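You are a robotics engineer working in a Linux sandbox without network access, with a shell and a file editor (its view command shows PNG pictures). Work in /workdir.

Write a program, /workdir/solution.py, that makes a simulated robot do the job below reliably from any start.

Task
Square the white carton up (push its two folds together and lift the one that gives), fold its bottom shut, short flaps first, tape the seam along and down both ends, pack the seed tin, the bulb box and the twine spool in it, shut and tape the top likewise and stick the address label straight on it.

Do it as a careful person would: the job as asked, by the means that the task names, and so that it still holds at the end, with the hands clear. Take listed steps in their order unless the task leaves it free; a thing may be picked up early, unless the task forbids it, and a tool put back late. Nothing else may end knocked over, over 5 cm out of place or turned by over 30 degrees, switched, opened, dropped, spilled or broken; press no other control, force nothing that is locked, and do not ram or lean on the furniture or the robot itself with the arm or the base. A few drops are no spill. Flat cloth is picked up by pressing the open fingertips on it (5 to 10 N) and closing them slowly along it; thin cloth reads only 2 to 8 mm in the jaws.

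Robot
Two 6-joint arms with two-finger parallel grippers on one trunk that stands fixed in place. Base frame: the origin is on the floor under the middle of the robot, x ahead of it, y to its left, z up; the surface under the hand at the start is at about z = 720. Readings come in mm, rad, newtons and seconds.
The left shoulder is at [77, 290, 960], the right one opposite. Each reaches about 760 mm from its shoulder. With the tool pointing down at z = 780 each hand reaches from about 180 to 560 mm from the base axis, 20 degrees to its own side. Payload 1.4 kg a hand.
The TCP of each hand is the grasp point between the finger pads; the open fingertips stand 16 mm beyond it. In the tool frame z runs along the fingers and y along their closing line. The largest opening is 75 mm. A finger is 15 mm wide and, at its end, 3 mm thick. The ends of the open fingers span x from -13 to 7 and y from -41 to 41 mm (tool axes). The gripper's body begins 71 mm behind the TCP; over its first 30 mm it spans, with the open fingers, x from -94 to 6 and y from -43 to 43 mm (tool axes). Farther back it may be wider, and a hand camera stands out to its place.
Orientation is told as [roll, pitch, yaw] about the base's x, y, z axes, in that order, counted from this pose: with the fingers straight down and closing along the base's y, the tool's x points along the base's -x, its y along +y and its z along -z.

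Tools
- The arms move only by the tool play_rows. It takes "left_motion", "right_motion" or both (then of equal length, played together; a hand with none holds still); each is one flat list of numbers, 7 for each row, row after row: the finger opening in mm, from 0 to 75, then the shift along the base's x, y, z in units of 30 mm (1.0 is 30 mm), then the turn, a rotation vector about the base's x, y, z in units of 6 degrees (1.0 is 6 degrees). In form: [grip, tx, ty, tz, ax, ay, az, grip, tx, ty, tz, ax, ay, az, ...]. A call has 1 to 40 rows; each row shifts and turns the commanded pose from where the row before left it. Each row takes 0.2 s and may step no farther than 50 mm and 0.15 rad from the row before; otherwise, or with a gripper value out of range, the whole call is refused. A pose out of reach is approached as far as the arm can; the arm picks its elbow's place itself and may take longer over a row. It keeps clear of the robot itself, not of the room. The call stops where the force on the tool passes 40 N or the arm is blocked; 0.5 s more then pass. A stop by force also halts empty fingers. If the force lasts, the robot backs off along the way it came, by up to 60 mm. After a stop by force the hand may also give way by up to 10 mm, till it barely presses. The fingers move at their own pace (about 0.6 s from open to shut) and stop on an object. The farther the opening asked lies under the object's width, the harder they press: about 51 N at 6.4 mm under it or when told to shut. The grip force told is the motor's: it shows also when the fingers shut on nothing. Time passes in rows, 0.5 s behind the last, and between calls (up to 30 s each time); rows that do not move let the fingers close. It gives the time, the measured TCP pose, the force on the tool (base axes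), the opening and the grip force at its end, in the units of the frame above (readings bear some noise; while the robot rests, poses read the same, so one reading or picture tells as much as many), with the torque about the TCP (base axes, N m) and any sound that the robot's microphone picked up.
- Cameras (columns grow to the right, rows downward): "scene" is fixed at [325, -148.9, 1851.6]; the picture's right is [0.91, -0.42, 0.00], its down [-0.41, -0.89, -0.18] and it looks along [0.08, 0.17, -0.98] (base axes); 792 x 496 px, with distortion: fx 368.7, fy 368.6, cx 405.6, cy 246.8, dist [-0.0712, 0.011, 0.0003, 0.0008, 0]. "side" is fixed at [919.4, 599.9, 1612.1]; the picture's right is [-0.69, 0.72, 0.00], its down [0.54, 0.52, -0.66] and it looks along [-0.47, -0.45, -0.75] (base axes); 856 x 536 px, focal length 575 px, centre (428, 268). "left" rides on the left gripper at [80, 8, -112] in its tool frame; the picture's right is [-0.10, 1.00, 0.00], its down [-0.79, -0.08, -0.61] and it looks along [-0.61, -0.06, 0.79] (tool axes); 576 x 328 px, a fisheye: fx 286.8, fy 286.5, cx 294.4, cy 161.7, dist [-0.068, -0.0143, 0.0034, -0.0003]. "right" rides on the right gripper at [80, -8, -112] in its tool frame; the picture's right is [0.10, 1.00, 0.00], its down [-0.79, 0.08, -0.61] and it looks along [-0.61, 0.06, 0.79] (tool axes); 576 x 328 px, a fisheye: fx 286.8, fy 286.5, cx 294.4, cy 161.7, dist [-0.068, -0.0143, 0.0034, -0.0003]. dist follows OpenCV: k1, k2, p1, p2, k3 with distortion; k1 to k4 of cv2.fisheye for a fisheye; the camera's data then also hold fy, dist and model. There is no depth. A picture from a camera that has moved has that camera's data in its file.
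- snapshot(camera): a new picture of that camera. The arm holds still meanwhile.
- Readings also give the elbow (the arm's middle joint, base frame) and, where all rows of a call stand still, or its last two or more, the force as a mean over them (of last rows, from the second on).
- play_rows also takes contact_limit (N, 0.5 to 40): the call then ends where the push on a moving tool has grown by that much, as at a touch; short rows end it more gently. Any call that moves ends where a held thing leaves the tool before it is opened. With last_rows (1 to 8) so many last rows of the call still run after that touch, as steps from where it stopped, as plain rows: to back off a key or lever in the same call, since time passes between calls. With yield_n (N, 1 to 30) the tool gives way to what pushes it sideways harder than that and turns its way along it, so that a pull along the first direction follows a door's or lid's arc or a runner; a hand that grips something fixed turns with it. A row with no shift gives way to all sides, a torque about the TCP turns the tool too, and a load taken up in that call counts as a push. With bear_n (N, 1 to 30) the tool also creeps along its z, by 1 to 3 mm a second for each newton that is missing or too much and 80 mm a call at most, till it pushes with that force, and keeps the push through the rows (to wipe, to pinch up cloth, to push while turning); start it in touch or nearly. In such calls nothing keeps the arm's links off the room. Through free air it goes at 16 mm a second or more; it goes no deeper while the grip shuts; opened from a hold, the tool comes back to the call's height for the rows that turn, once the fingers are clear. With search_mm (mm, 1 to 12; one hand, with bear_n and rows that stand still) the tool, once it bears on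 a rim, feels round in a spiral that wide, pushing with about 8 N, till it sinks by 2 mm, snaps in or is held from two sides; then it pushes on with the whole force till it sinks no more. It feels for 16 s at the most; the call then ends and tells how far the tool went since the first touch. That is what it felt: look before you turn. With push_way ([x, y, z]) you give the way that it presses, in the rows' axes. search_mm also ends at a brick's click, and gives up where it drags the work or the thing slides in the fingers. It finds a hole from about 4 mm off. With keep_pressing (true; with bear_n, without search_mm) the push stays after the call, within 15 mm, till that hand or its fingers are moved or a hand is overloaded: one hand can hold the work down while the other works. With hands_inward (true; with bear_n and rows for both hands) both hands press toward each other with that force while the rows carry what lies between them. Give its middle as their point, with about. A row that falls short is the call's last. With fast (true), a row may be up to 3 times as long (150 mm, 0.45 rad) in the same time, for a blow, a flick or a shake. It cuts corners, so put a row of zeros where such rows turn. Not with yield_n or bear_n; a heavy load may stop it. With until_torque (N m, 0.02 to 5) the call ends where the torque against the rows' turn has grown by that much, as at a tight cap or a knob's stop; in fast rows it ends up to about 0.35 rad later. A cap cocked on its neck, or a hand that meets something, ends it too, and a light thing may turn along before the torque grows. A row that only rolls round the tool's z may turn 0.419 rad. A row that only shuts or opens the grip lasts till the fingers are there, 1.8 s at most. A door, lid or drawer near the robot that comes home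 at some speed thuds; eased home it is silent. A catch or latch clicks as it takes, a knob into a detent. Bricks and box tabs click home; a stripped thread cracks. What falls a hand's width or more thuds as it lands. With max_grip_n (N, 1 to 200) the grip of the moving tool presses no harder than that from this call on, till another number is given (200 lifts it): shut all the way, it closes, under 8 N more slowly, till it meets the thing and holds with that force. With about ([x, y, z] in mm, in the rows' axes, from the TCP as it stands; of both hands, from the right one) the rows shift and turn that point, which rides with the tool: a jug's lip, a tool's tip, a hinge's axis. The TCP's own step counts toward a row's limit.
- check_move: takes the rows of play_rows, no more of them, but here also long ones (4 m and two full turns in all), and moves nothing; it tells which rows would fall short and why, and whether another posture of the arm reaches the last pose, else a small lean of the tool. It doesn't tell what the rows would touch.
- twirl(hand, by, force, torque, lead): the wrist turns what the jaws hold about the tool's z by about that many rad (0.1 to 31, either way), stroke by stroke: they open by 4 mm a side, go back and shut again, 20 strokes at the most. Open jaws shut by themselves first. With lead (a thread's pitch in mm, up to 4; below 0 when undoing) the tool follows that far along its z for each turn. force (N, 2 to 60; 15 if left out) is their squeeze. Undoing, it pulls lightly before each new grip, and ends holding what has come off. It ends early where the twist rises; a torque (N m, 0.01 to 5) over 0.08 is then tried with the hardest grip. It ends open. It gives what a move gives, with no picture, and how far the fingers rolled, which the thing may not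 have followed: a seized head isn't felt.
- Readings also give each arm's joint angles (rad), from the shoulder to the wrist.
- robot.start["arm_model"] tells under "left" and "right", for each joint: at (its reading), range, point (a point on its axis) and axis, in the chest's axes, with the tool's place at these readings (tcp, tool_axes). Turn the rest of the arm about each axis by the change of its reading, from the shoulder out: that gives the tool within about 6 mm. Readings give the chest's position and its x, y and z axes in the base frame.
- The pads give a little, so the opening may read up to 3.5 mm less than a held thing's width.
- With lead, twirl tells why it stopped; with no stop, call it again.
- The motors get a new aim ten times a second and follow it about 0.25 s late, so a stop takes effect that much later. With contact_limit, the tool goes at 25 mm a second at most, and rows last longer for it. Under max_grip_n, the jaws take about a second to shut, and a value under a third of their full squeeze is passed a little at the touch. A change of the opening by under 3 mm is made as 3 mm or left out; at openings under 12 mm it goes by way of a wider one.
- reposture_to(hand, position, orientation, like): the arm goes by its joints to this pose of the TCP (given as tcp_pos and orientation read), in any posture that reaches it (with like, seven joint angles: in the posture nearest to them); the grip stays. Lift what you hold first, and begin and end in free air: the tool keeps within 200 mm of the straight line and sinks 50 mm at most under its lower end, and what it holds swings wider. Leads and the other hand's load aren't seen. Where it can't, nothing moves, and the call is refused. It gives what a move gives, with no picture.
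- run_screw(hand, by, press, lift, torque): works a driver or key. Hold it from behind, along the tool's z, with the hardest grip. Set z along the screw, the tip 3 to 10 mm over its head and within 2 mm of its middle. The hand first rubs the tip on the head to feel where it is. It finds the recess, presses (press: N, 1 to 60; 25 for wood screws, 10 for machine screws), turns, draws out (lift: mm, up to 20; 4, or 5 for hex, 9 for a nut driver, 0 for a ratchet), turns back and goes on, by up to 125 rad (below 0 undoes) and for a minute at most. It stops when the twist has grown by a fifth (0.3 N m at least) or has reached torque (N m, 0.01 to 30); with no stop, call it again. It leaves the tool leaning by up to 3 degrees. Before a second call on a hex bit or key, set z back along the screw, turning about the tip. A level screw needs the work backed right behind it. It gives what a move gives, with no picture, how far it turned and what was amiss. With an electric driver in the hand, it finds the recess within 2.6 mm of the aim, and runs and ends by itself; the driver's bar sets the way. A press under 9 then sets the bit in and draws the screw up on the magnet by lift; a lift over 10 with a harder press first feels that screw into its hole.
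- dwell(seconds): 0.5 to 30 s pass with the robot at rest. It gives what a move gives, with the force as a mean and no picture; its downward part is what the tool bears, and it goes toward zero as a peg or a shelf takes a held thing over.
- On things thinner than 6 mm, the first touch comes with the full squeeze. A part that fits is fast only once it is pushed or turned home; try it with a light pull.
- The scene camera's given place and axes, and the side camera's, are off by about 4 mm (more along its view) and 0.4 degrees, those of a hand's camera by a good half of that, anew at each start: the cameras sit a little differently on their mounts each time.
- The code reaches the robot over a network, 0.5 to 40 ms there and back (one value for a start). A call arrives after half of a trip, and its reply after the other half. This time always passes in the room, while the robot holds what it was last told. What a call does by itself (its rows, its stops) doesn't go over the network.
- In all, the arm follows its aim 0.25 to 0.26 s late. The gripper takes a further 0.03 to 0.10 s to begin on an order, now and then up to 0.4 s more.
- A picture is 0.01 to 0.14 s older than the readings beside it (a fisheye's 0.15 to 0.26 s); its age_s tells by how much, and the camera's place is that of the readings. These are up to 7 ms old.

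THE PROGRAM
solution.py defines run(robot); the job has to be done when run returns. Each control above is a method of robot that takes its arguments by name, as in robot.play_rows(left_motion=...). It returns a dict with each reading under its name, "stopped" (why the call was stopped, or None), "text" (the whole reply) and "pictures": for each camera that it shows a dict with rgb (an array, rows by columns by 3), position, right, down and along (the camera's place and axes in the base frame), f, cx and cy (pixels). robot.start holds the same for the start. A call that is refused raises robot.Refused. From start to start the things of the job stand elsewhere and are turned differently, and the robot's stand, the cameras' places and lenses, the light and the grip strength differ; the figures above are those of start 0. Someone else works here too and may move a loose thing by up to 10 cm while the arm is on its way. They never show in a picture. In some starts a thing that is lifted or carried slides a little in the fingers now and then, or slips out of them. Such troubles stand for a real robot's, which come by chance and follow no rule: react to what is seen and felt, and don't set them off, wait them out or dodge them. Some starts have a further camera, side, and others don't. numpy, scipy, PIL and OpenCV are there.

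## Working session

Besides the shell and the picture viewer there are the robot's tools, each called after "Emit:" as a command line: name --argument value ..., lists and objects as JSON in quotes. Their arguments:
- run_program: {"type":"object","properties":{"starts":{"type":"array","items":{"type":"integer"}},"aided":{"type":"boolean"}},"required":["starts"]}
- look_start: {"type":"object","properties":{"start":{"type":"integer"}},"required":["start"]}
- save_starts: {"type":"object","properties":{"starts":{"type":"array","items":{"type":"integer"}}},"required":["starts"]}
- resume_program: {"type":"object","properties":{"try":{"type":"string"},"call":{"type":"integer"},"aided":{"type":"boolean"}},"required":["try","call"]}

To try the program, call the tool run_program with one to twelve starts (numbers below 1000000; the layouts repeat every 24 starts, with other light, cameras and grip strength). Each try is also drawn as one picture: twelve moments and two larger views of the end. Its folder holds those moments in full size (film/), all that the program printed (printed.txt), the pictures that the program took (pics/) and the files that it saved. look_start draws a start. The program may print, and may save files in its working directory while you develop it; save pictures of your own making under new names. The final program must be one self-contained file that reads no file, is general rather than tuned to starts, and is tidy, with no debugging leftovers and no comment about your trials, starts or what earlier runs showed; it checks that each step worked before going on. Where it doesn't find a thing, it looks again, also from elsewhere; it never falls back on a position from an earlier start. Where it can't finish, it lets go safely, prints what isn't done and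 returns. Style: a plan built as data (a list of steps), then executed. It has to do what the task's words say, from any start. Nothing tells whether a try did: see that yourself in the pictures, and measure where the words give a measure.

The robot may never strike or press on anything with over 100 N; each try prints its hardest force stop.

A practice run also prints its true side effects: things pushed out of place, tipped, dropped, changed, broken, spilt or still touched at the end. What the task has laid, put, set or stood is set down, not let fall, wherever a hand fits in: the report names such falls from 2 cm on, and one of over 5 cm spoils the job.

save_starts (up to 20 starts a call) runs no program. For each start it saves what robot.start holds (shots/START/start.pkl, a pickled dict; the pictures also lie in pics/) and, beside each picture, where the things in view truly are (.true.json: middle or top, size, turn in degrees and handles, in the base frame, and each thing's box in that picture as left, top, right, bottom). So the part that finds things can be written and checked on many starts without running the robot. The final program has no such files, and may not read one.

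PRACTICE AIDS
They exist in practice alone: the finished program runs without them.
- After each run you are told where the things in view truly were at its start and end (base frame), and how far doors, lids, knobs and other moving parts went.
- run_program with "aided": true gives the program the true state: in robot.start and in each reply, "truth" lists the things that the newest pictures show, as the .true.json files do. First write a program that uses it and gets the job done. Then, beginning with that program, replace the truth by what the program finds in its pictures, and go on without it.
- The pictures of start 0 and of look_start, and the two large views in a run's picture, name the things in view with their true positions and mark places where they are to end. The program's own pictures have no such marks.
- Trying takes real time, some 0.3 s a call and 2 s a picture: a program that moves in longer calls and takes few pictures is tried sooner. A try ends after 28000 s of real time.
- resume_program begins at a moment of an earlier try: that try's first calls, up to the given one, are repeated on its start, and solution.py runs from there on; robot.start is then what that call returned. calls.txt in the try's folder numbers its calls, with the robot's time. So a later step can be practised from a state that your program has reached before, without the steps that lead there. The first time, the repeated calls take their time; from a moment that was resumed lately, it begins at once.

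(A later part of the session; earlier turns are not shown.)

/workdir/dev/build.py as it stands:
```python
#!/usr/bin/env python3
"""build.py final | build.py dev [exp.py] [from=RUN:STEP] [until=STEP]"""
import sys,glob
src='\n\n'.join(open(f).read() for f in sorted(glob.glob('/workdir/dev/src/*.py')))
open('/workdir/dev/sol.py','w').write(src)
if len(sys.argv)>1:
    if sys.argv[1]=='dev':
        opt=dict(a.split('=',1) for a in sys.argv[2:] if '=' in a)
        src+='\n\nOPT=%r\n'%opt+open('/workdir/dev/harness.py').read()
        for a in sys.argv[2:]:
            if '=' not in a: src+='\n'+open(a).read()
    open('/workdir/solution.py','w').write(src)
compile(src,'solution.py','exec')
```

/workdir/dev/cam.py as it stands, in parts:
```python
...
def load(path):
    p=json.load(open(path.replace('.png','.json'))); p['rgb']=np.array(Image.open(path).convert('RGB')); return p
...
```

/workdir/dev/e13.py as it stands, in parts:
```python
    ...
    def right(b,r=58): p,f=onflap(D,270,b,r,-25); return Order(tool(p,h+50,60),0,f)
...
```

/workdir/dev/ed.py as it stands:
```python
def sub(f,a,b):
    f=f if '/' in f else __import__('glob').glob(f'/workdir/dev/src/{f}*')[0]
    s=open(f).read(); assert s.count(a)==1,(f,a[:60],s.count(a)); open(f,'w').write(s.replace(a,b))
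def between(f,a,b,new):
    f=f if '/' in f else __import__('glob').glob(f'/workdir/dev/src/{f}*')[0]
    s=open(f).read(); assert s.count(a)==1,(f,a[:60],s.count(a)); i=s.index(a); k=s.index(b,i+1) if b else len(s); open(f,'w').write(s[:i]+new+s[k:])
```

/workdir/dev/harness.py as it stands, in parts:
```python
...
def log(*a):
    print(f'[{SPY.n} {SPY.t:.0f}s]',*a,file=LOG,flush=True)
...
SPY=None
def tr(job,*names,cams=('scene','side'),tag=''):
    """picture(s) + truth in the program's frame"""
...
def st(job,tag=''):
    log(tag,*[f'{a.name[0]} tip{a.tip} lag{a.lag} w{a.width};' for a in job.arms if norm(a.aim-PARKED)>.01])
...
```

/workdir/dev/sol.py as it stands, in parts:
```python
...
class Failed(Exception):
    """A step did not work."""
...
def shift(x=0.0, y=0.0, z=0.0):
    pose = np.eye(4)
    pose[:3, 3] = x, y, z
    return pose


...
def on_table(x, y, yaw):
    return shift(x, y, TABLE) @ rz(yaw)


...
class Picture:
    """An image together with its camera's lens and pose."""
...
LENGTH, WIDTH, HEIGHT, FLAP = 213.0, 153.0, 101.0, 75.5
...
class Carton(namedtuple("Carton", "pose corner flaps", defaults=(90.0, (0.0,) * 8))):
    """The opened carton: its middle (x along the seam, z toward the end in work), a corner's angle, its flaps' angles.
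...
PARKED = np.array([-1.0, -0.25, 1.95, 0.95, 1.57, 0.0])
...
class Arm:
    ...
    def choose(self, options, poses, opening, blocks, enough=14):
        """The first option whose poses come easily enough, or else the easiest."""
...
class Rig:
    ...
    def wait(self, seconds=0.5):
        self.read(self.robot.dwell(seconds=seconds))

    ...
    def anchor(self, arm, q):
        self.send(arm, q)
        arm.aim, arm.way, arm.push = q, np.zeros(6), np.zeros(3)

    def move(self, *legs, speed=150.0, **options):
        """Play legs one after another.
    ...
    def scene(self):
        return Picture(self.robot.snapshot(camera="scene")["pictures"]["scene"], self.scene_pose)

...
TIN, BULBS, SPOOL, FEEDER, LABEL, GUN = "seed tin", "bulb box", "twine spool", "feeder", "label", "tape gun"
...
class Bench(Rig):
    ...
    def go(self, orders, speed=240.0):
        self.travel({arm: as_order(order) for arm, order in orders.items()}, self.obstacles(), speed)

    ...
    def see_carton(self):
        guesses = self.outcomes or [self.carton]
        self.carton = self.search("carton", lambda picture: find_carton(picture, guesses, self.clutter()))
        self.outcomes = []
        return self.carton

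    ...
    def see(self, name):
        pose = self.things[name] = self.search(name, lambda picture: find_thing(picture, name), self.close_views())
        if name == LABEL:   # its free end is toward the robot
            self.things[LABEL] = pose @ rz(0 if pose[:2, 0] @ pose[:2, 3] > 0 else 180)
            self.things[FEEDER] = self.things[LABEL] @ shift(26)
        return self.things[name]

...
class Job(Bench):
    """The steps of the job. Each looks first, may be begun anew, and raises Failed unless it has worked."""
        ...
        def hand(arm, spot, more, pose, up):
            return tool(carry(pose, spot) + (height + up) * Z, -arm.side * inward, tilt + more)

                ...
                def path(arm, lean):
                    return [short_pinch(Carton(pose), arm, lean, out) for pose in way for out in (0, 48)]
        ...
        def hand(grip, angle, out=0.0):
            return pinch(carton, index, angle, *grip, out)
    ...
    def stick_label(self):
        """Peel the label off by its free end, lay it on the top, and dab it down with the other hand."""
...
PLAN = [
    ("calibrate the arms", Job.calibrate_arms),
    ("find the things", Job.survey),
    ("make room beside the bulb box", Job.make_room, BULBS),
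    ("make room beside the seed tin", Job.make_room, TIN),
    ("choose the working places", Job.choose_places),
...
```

View /workdir/v/a.png

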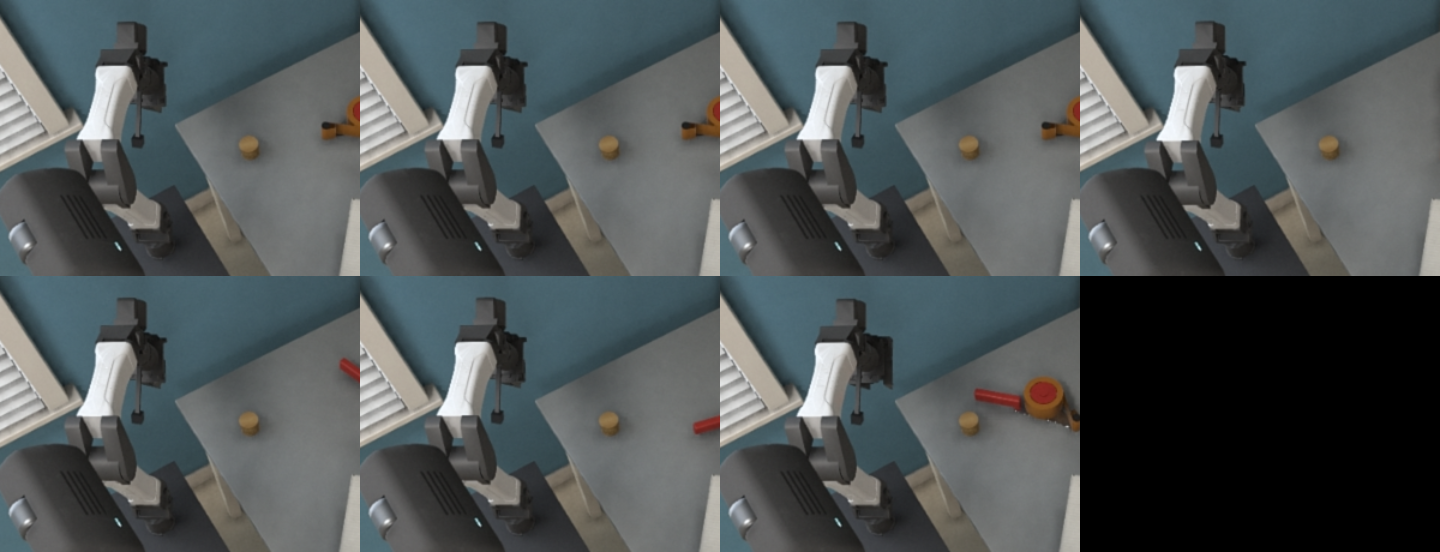

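```bash
cd /workdir; cat > dev/exp_lab.py <<'EOF'
def lb(j,*a):
    j.wait()
    for arm in j.arms: j.anchor(arm,arm.joints)
    j.right.grip=0
    global FOCUS,FOCUS_R
    FOCUS=j.right.tip; FOCUS_R=130
    j.carton=Carton(on_table(484,18,46)@shift(z=HEIGHT/2),90,(90,)*8)
    for n in (TIN,BULBS,SPOOL): j.things.pop(n)
    cams=['scene','right']+['side']*SPY.side
    tr(j,'address label',cams=cams,tag='a'); st(j)
    log(j.right.pose, j.things[LABEL])
    j.move({j.right:shift(z=90)@j.right.pose},speed=60); FOCUS=j.right.tip
    tr(j,'address label',cams=cams,tag='b'); st(j)
PLAN[6]=('label',lb)
EOF
cd dev; python3 build.py dev exp_lab.py from=119_start176:6 until=7
```

```text
(no output)
```

Emit:
resume_program --try "118_start176" --call 653 --aided true

```text
start 176: the program ran to its end; ended at 1574 s after 11 calls; force stops 0; side effects: gc gun is still touched; gc gun does not stay where it was left; picture: runs/121_start176/film.png
truly, at the start (base frame, mm): white carton middle [505.0, 93.0, 722.0], turned -85.0 degrees; seed tin middle [451.0, -278.0, 734.0], turned 120.0 degrees; white carton inside top [460.0, 89.0, 798.0], turned -85.0 degrees; bulb box middle [532.0, -479.0, 740.0], turned 95.0 degrees; twine spool middle [502.0, 512.0, 740.0], turned -156.0 degrees; address label middle [565.0, -285.0, 795.0], turned -101.0 degrees; red tape gun middle [629.0, 357.0, 749.0], turned -1.0 degrees; label feeder middle [591.0, -290.0, 757.0], turned -101.0 degrees; white carton left bottom flap middle [418.0, 116.0, 728.0], turned to 0.0 degrees (shut 90.0, open 0.0)
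truly, at the end (base frame, mm): white carton middle [539.0, -35.0, 772.0], turned -134.0 degrees; seed tin middle [484.0, 74.0, 741.0], turned -133.0 degrees; white carton inside top [484.0, 18.0, 728.0], turned -134.0 degrees; bulb box middle [544.0, 18.0, 747.0], turned -134.0 degrees; twine spool middle [468.0, -25.0, 747.0], turned 74.0 degrees; address label middle [565.0, -285.0, 795.0], turned -101.0 degrees; red tape gun middle [571.0, 481.0, 801.0], turned -43.0 degrees; white carton left wall middle [557.0, 95.0, 772.0], turned to 89.6 degrees (shut 90.0, open 0.0); white carton left top flap middle [531.0, 67.0, 819.0], turned to 89.9 degrees (shut 90.0, open 0.0)
truly, parts that move: white carton left bottom flap turns from 90 (shut) to 0 (open) degrees: 0 at the start, -0.3 to 114.6 on the way, 89.7 at the end; white carton left wall turns from 90 (shut) to 0 (open) degrees: 2 at the start, 2 to 135 on the way, 89.6 at the end; white carton left top flap turns from 90 (shut) to 0 (open) degrees: 0 at the start, -0.5 to 106.8 on the way, 89.9 at the end; white carton front top flap turns from 90 (shut) to 0 (open) degrees: 0 at the start, -9.1 to 90.3 on the way, 90.3 at the end; white carton front bottom flap turns from 90 (shut) to 0 (open) degrees: 0 at the start, -4.2 to 90.3 on the way, 90 at the end; white carton back wall turns from 90 (shut) to 0 (open) degrees: 178 at the start, 45 to 178 on the way, 90.4 at the end; white carton back top flap turns from 90 (shut) to 0 (open) degrees: 0 at the start, -11.5 to 90.3 on the way, 90.2 at the end; white carton back bottom flap turns from 90 (shut) to 0 (open) degrees: 0 at the start, -6.7 to 90.3 on the way, 90 at the end
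```

```bash
cd /workdir; awk 'NR>=655 && NR<=700 {printf "%s:%s:%s  ", $1,$2,substr($4,1,4)} END{print NR}' runs/118_start176/calls.txt; ls runs/118_start176/pics | sort -n | tail -5
```

```text
655:1572.3:play  656:1573.8:play  657:1576.6:play  658:1580.3:play  659:1581.0:repo  660:1581.1:snap  661:1581.2:snap  662:1582.4:snap  663:1582.6:snap  664:1586.3:play  665:1587.4:play  666:1588.4:dwel  667:1589.3:play  668:1590.4:dwel  669:1592.3:play  670:1595.2:play  671:1596.9:play  672:1597.7:repo  673:1598.4:repo  674:1599.7:play  675:1601.6:play  676:1603.0:play  677:1604.9:play  678:1608.1:play  679:1608.8:repo  680:1609.6:repo  681:1609.6:snap  682:1610.8:snap  683:1612.1:play  684:1612.1:snap  685:1614.1:play  686:1614.2:snap  687:1617.7:play  688:1617.7:snap  689:1620.3:play  690:1621.3:dwel  691:1621.3:snap  692:1621.3:snap  693:1623.1:play  694:1624.1:dwel  695:1624.1:snap  696:1624.2:snap  697:1626.4:play  698:1627.4:dwel  699:1627.4:snap  700:1627.4:snap  835
862_right.png
865_left.json
865_left.png
866_right.json
866_right.png
```

Emit:
resume_program --try "118_start176" --call 673 --aided true

```text
start 176: the program ran to its end; ended at 1605 s after 11 calls; force stops 0; side effects: gc label is still touched; picture: runs/122_start176/film.png
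truly, at the start (base frame, mm): white carton middle [505.0, 93.0, 722.0], turned -85.0 degrees; seed tin middle [451.0, -278.0, 734.0], turned 120.0 degrees; white carton inside top [460.0, 89.0, 798.0], turned -85.0 degrees; bulb box middle [532.0, -479.0, 740.0], turned 95.0 degrees; twine spool middle [502.0, 512.0, 740.0], turned -156.0 degrees; address label middle [565.0, -285.0, 795.0], turned -101.0 degrees; red tape gun middle [629.0, 357.0, 749.0], turned -1.0 degrees; label feeder middle [591.0, -290.0, 757.0], turned -101.0 degrees; white carton left bottom flap middle [418.0, 116.0, 728.0], turned to 0.0 degrees (shut 90.0, open 0.0)
truly, at the end (base frame, mm): white carton middle [539.0, -35.0, 772.0], turned -134.0 degrees; address label middle [555.0, -283.0, 871.0], turned -101.0 degrees; label feeder middle [591.0, -290.0, 757.0], turned -101.0 degrees; white carton right top flap middle [436.0, -32.0, 819.0], turned to 89.9 degrees (shut 90.0, open 0.0); white carton right wall middle [410.0, -60.0, 772.0], turned to 89.6 degrees (shut 90.0, open 0.0); white carton front top flap middle [512.0, -9.0, 823.0], turned to 90.3 degrees (shut 90.0, open 0.0); white carton back top flap middle [455.0, 44.0, 823.0], turned to 90.2 degrees (shut 90.0, open 0.0); white carton left top flap middle [531.0, 67.0, 819.0], turned to 89.9 degrees (shut 90.0, open 0.0); white carton back bottom flap middle [455.0, 44.0, 722.0], turned to 90.0 degrees (shut 90.0, open 0.0); white carton back wall middle [428.0, 70.0, 772.0], turned to 90.4 degrees (shut 90.0, open 0.0); white carton left wall middle [557.0, 95.0, 772.0], turned to 89.6 degrees (shut 90.0, open 0.0)
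truly, parts that move: white carton left bottom flap turns from 90 (shut) to 0 (open) degrees: 0 at the start, 0 to 0 on the way, 0 at the end; white carton left wall turns from 90 (shut) to 0 (open) degrees: 89.6 at the start, 89.6 to 89.6 on the way, 89.6 at the end; white carton left top flap turns from 90 (shut) to 0 (open) degrees: 89.9 at the start, 89.9 to 89.9 on the way, 89.9 at the end; white carton back wall turns from 90 (shut) to 0 (open) degrees: 90.4 at the start, 90.4 to 90.4 on the way, 90.4 at the end; white carton back top flap turns from 90 (shut) to 0 (open) degrees: 90.2 at the start, 90.2 to 90.2 on the way, 90.2 at the end; white carton back bottom flap turns from 90 (shut) to 0 (open) degrees: 90 at the start, 90 to 90 on the way, 90 at the end; white carton front top flap turns from 90 (shut) to 0 (open) degrees: 90.3 at the start, 90.3 to 90.3 on the way, 90.3 at the end; white carton right top flap turns from 90 (shut) to 0 (open) degrees: 89.9 at the start, 89.9 to 89.9 on the way, 89.9 at the end
```

```bash
cd /workdir; cut -c1-220 runs/122_start176/log.txt; python3 - <<'EOF'
import glob
from PIL import Image
fs=sorted(glob.glob('/workdir/runs/122_start176/v/*.png')); print(fs)
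ims=[Image.open(f) for f in fs]; ims=[i.resize((int(i.width*330/i.height),330)) for i in ims]
n=len(ims)//2; W=sum(i.width for i in ims[:n]); S=Image.new('RGB',(W,660))
for r in range(2):
    x=0
    for i in ims[r*n:(r+1)*n]: S.paste(i,(x,330*r)); x+=i.width
S.save('/workdir/v/a.png')
EOF
```

```text
[137 216s] == step 6 label
[143 1601s] #0 a | address label [ 578.1 -287.   810. ] yaw -101.0 tilt 7 [795.0, 826.0]
[143 1601s]  l tip[228.2 528.6 991.2] lag[0. 0. 0.] w49.9; r tip[ 534.1 -276.9  817.6] lag[0. 0. 0.] w0.0;
[143 1601s] [[   0.2    0.7    0.7  522.6]
 [   1.    -0.1   -0.1 -274.7]
 [   0.     0.7   -0.7  828.5]
 [   0.     0.     0.     1. ]] [[   1.     0.2    0.   572.4]
 [  -0.2    1.     0.  -285.3]
 [   0.     0.     1.   720. ]
 [   0.     0.     0.     1. ]]
[147 1604s] #1 b | address label [ 562.1 -284.   870. ] yaw -101.0 tilt 55 [825.0, 914.0]
[147 1604s]  l tip[228.2 528.6 991.2] lag[0. 0. 0.] w49.9; r tip[ 536.9 -276.9  909.1] lag[-2.9 -0.  -1.6] w0.0;
[148 1605s] == end 7
['/workdir/runs/122_start176/v/000_a_right.png', '/workdir/runs/122_start176/v/000_a_scene.png', '/workdir/runs/122_start176/v/000_a_side.png', '/workdir/runs/122_start176/v/001_b_right.png', '/workdir/runs/122_start176/v/001_b_scene.png', '/workdir/runs/122_start176/v/001_b_side.png']
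```

View /workdir/v/a.png

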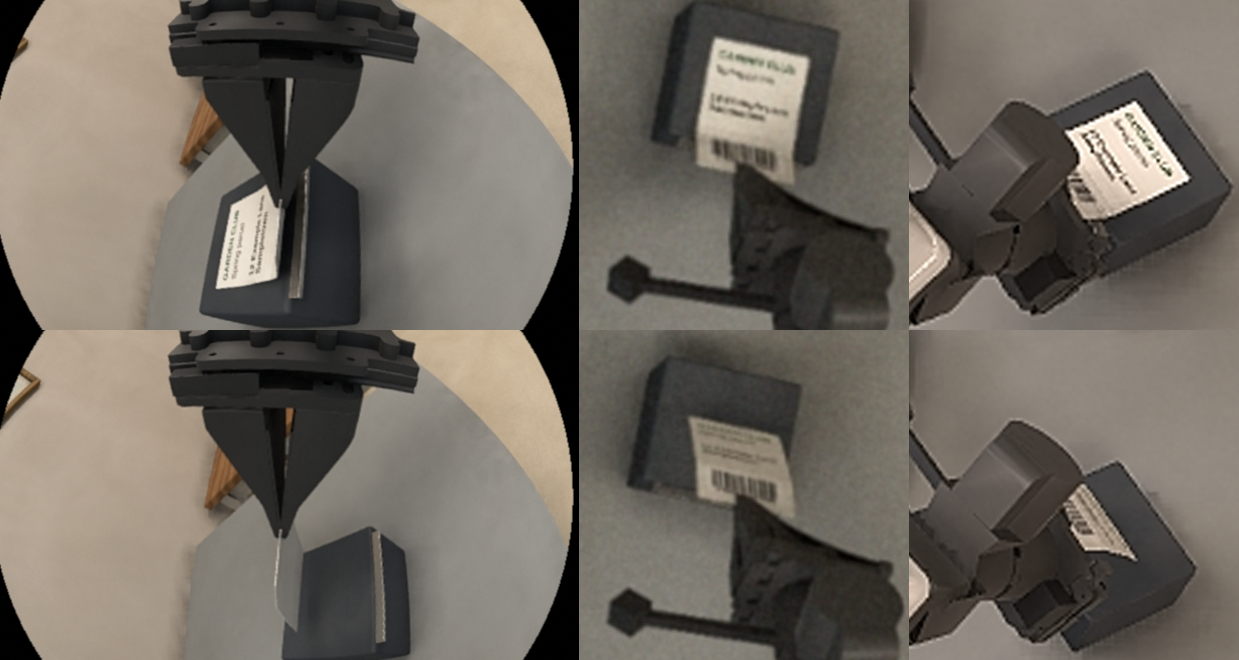

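```bash
cd /workdir/dev; cat > /tmp/e2.py <<'EOF'
import sys; sys.path.insert(0,'/workdir/dev')
from ed import sub
sub('55','''"speed": 20 if force else 100}
        grip = right.choose(''','''"speed": 20 if force else 100}

        def clinging(mover, *legs, speed):
            """A label that slips from the pinch clings to the finger by its glue, so the hand goes on."""
            try:
                mover(*legs, speed=speed)
            except Failed as trouble:
                print(f"Carrying the label: {trouble}.")
                mover(legs[-1], speed=speed / 2)
        grip = right.choose(''')
sub('55','''        self.move({right: hand(label, grip, 50), "speed": 30}, {right: hand(label, grip, 110)}, speed=60)
        del self.things[LABEL]
        self.go({right: hand(goal @ shift(10), grip, 100)}, 120)
''','''        clinging(self.move, {right: hand(label, grip, 50), "speed": 30}, {right: hand(label, grip, 110)}, speed=60)
        del self.things[LABEL]
        clinging(self.go, {right: hand(goal @ shift(10), grip, 100)}, speed=120)
''')
sub('55','''        self.move({right: hand(goal @ shift(11), grip, 55)}, speed=60)
        self.move({right: hand(goal @ shift(4), grip, 25)}, {right: hand(goal, grip, 4)}, speed=30)
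''','''        clinging(self.move, {right: hand(goal @ shift(11), grip, 55)}, speed=60)
        clinging(self.move, {right: hand(goal @ shift(4), grip, 25)}, {right: hand(goal, grip, 4)}, speed=30)
''')
EOF
python3 /tmp/e2.py; cat > exp_lab.py <<'EOF'
FIRST=[1]
def lb(j,*a):
    if FIRST:
        FIRST.pop(); j.wait()
        for arm in j.arms: j.anchor(arm,PARKED); arm.grip=arm.width
        j.carton=Carton(on_table(484,18,46)@shift(z=HEIGHT/2),90,(90,)*8)
        for n in (TIN,BULBS,SPOOL): j.things.pop(n)
        j.see(GUN)
    j.stick_label()
PLAN[6]=('label',lb)
EOF
python3 build.py dev exp_lab.py from=119_start176:6 until=7 retry=2 film=clinging,stick_label cams=side watch=address_label
```

```text
(no output)
```

Emit:
resume_program --try "118_start176" --call 661 --aided true

```text
start 176: the program ran to its end; ended at 1646 s after 54 calls; force stops 0; side effects: none; picture: runs/123_start176/film.png
truly, at the start (base frame, mm): white carton middle [505.0, 93.0, 722.0], turned -85.0 degrees; seed tin middle [451.0, -278.0, 734.0], turned 120.0 degrees; white carton inside top [460.0, 89.0, 798.0], turned -85.0 degrees; bulb box middle [532.0, -479.0, 740.0], turned 95.0 degrees; twine spool middle [502.0, 512.0, 740.0], turned -156.0 degrees; address label middle [565.0, -285.0, 795.0], turned -101.0 degrees; red tape gun middle [629.0, 357.0, 749.0], turned -1.0 degrees; label feeder middle [591.0, -290.0, 757.0], turned -101.0 degrees; white carton left bottom flap middle [418.0, 116.0, 728.0], turned to 0.0 degrees (shut 90.0, open 0.0)
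truly, at the end (base frame, mm): white carton middle [542.0, -32.0, 772.0], turned -133.0 degrees; address label middle [499.0, 10.0, 825.0], turned -43.0 degrees
truly, parts that move: white carton left bottom flap turns from 90 (shut) to 0 (open) degrees: 0 at the start, 0 to 0 on the way, 0 at the end; white carton left wall turns from 90 (shut) to 0 (open) degrees: 89.6 at the start, 89.6 to 89.6 on the way, 89.6 at the end; white carton left top flap turns from 90 (shut) to 0 (open) degrees: 89.9 at the start, 89.9 to 90 on the way, 90 at the end; white carton back wall turns from 90 (shut) to 0 (open) degrees: 90.4 at the start, 90.4 to 90.4 on the way, 90.4 at the end; white carton back top flap turns from 90 (shut) to 0 (open) degrees: 90.2 at the start, 90.2 to 90.2 on the way, 90.2 at the end; white carton back bottom flap turns from 90 (shut) to 0 (open) degrees: 90 at the start, 90 to 90 on the way, 90 at the end; white carton front top flap turns from 90 (shut) to 0 (open) degrees: 90.3 at the start, 90.2 to 90.3 on the way, 90.3 at the end; white carton right top flap turns from 90 (shut) to 0 (open) degrees: 89.9 at the start, 89.9 to 90 on the way, 90 at the end
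```

```bash
cd /workdir; cut -c1-200 runs/123_start176/log.txt; cat runs/123_start176/printed.txt; cut -c1-150 runs/123_start176/trace.txt | sed 's/inside.*address/address/' | head -40
```

```text
[137 216s] == step 6 label
[141 1584s] see [636. 350.] 0 | 
[142 1584s] carton [490.  16.] 46.4 c 89 [90 90 90 90] [30] | 
[143 1584s] see [ 572. -286.] -11 | address label [ 573. -286.  795.] y-101.0
[164 1608s] print None address label [499.  -2. 883.] y-45.0 t54
[190 1644s] carton [493.  18.] 47.3 c 89 [90 90 90 90] [30] | 
[190 1644s] print 0 address label [507.   9. 825.] y-43.0
[191 1646s] == end 7
145 1589s stick_label 25 r [ 480. -269.  843.] lag[ 2. -0.  2.] a1 w23
   # 0  address label [ 573. -286.  795.] y-101.0
147 1591s stick_label 26 r [ 488. -269.  793.] lag[ 5. -2.  2.] a1 w23
   # 1  address label [ 573. -286.  795.] y-101.0
150 1593s stick_label 27 r [ 495. -270.  798.] lag[-2. -1. -3.] a1 w23
   # 2  address label [ 573. -286.  795.] y-101.0
153 1595s stick_label 27 r [ 492. -270.  794.] lag[ 0. -1.  1.] a0 w23
   # 3  address label [ 573. -286.  795.] y-101.0
156 1598s stick_label 28 r [ 524. -277.  791.] lag[3. 0. 4.] a1 w23
   # 4  address label [ 573. -286.  795.] y-101.0
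158 1601s stick_label 29 r [ 528. -276.  795.] lag[-1. -1. -0.] a1 w6
   # 5  address label [ 577. -286.  797.] y-101.0
160 1605s clinging 3 r [ 528. -277.  908.] lag[-2. -0. -3.] a1 w0
   # 6  address label [ 559. -284.  870.] y-101.0 t51
162 1608s clinging 3 r [478. -23. 921.] lag[-1.  2.  1.] a1 w0
   # 7  address label [499.  -2. 883.] y-45.0 t53
165 1610s clinging 3 r [477. -22. 875.] lag[0. 2. 2.] a1 w0
   # 8  address label [507.   8. 853.] y-45.0 t30
167 1613s clinging 3 r [476. -22. 842.] lag[ -7.  -6. -16.] a3 w0
   # 9  address label [510.  11. 837.] y-44.0 t1
169 1619s stick_label 37 l [526.  32. 880.] lag[2. 0. 3.] a0 w0
   # 10  address label [510.  12. 837.] y-43.0
171 1621s stick_label 38 l [522.  34. 825.] lag[ 6. -2. -2.] a1 w0
   # 11  address label [510.  12. 837.] y-43.0
173 1624s stick_label 39 l [496.   6. 825.] lag[ 4. -3. -3.] a1 w0
   # 12  address label [510.  12. 837.] y-43.0
175 1628s stick_label 40 r [443. -52. 830.] lag[-1. -4. -1.] a1 w8
   # 13  address label [508.   9. 828.] y-43.0
177 1629s stick_label 42 r [432. -68. 878.] lag[-4. -3. -6.] a1 w8
   # 14  address label [508.   9. 828.] y-43.0
179 1633s stick_label 43 r [ 227. -536.  994.] lag[-2. -0.  1.] a1 w8
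   # 15  address label [508.   9. 827.] y-43.0
182 1636s stick_label 44 l [471. -21. 826.] lag[ 3. -3. -3.] a1 w0
   # 16  address label [507.   9. 825.] y-43.0
184 1638s stick_label 45 l [479. -24. 885.] lag[-5.  0. -2.] a1 w0
   # 17  address label [507.   9. 825.] y-43.0
186 1643s stick_label 46 l [228. 528. 990.] lag[1. 2. 1.] a1 w0
   # 18  address label [507.   9. 825.] y-43.0
```

```bash
cd /workdir/dev; ls ../runs/123_start176/pics | sort -n | head -12; cat > exp_lab2.py <<'EOF'
import json,glob
from PIL import Image
def lb(j,*a):
    j.wait()
    for arm in j.arms: j.anchor(arm,arm.joints)
    j.right.grip=0
    j.carton=Carton(on_table(484,18,46)@shift(z=HEIGHT/2),90,(90,)*8)
    for n in (TIN,BULBS,SPOOL): j.things.pop(n)
    j.see(GUN); j.see_carton()
    f=sorted(glob.glob('/workdir/runs/119_start176/pics/*scene.png'),key=lambda f:int(f.split('/')[-1].split('_')[0]))[-1]
    d=json.load(open(f[:-4]+'.json')); d['rgb']=np.array(Image.open(f).convert('RGB'))
    nop=lambda *a,**k:None
    j.see_carton=lambda:j.carton; j.see=lambda n:j.things[n]; j.scene=lambda:Picture(d,j.scene_pose)
    j.go=j.move=j.settle=nop
    def slip(*a,**k):
        for n in('see_carton','see','scene','go','move','settle','shut'): del j.__dict__[n]
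        raise Failed('slip')
    def shut(*a): j.move=slip
    j.shut=shut
    _f=Job.move
    class M:
        def __call__(s,*a,**k): return slip() if 'shut' in j.__dict__ else Job.move(j,*a,**k)
    def shut(*a): j.move=M()
    j.shut=shut
    j.stick_label()
PLAN[6]=('label',lb)
EOF
python3 build.py dev exp_lab2.py from=119_start176:6 until=7 film=__call__,clinging,stick_label cams=side watch=address_label
```

```text
725_scene.json
725_scene.png
729_scene.json
729_scene.png
730_scene.json
730_scene.png
731_scene.json
731_scene.png
732_scene.json
732_scene.png
734_side.json
734_side.png
```

Emit:
resume_program --try "118_start176" --call 673 --aided true

```text
start 176: the program ran to its end; ended at 1648 s after 37 calls; force stops 0; side effects: none; picture: runs/124_start176/film.png
truly, at the start (base frame, mm): white carton middle [505.0, 93.0, 722.0], turned -85.0 degrees; seed tin middle [451.0, -278.0, 734.0], turned 120.0 degrees; white carton inside top [460.0, 89.0, 798.0], turned -85.0 degrees; bulb box middle [532.0, -479.0, 740.0], turned 95.0 degrees; twine spool middle [502.0, 512.0, 740.0], turned -156.0 degrees; address label middle [565.0, -285.0, 795.0], turned -101.0 degrees; red tape gun middle [629.0, 357.0, 749.0], turned -1.0 degrees; label feeder middle [591.0, -290.0, 757.0], turned -101.0 degrees; white carton left bottom flap middle [418.0, 116.0, 728.0], turned to 0.0 degrees (shut 90.0, open 0.0)
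truly, at the end (base frame, mm): white carton middle [542.0, -33.0, 772.0], turned -133.0 degrees; address label middle [497.0, 7.0, 826.0], turned -43.0 degrees
truly, parts that move: white carton left bottom flap turns from 90 (shut) to 0 (open) degrees: 0 at the start, 0 to 0 on the way, 0 at the end; white carton right wall turns from 90 (shut) to 0 (open) degrees: 89.6 at the start, 89.6 to 89.6 on the way, 89.6 at the end; white carton right top flap turns from 90 (shut) to 0 (open) degrees: 89.9 at the start, 89.9 to 90 on the way, 90 at the end; white carton front top flap turns from 90 (shut) to 0 (open) degrees: 90.3 at the start, 90.2 to 90.3 on the way, 90.3 at the end; white carton back top flap turns from 90 (shut) to 0 (open) degrees: 90.2 at the start, 90.2 to 90.2 on the way, 90.2 at the end; white carton left top flap turns from 90 (shut) to 0 (open) degrees: 89.9 at the start, 89.9 to 90 on the way, 90 at the end; white carton back wall turns from 90 (shut) to 0 (open) degrees: 90.4 at the start, 90.4 to 90.4 on the way, 90.4 at the end; white carton left wall turns from 90 (shut) to 0 (open) degrees: 89.6 at the start, 89.6 to 89.6 on the way, 89.6 at the end
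Carrying the label: slip.
```

```bash
cd /workdir; cd dev; python3 build.py final; awk 'length>120' ../solution.py | wc -l; python3 -m pyflakes ../solution.py 2>&1 | head; grep -n "open(\|pickle\|truth" ../solution.py; cp ../solution.py ../v/solution_run125.py; diff ../v/solution_run118.py ../solution.py | grep -c '^>'
```

```text
0
python3.13: No module named pyflakes
27
```

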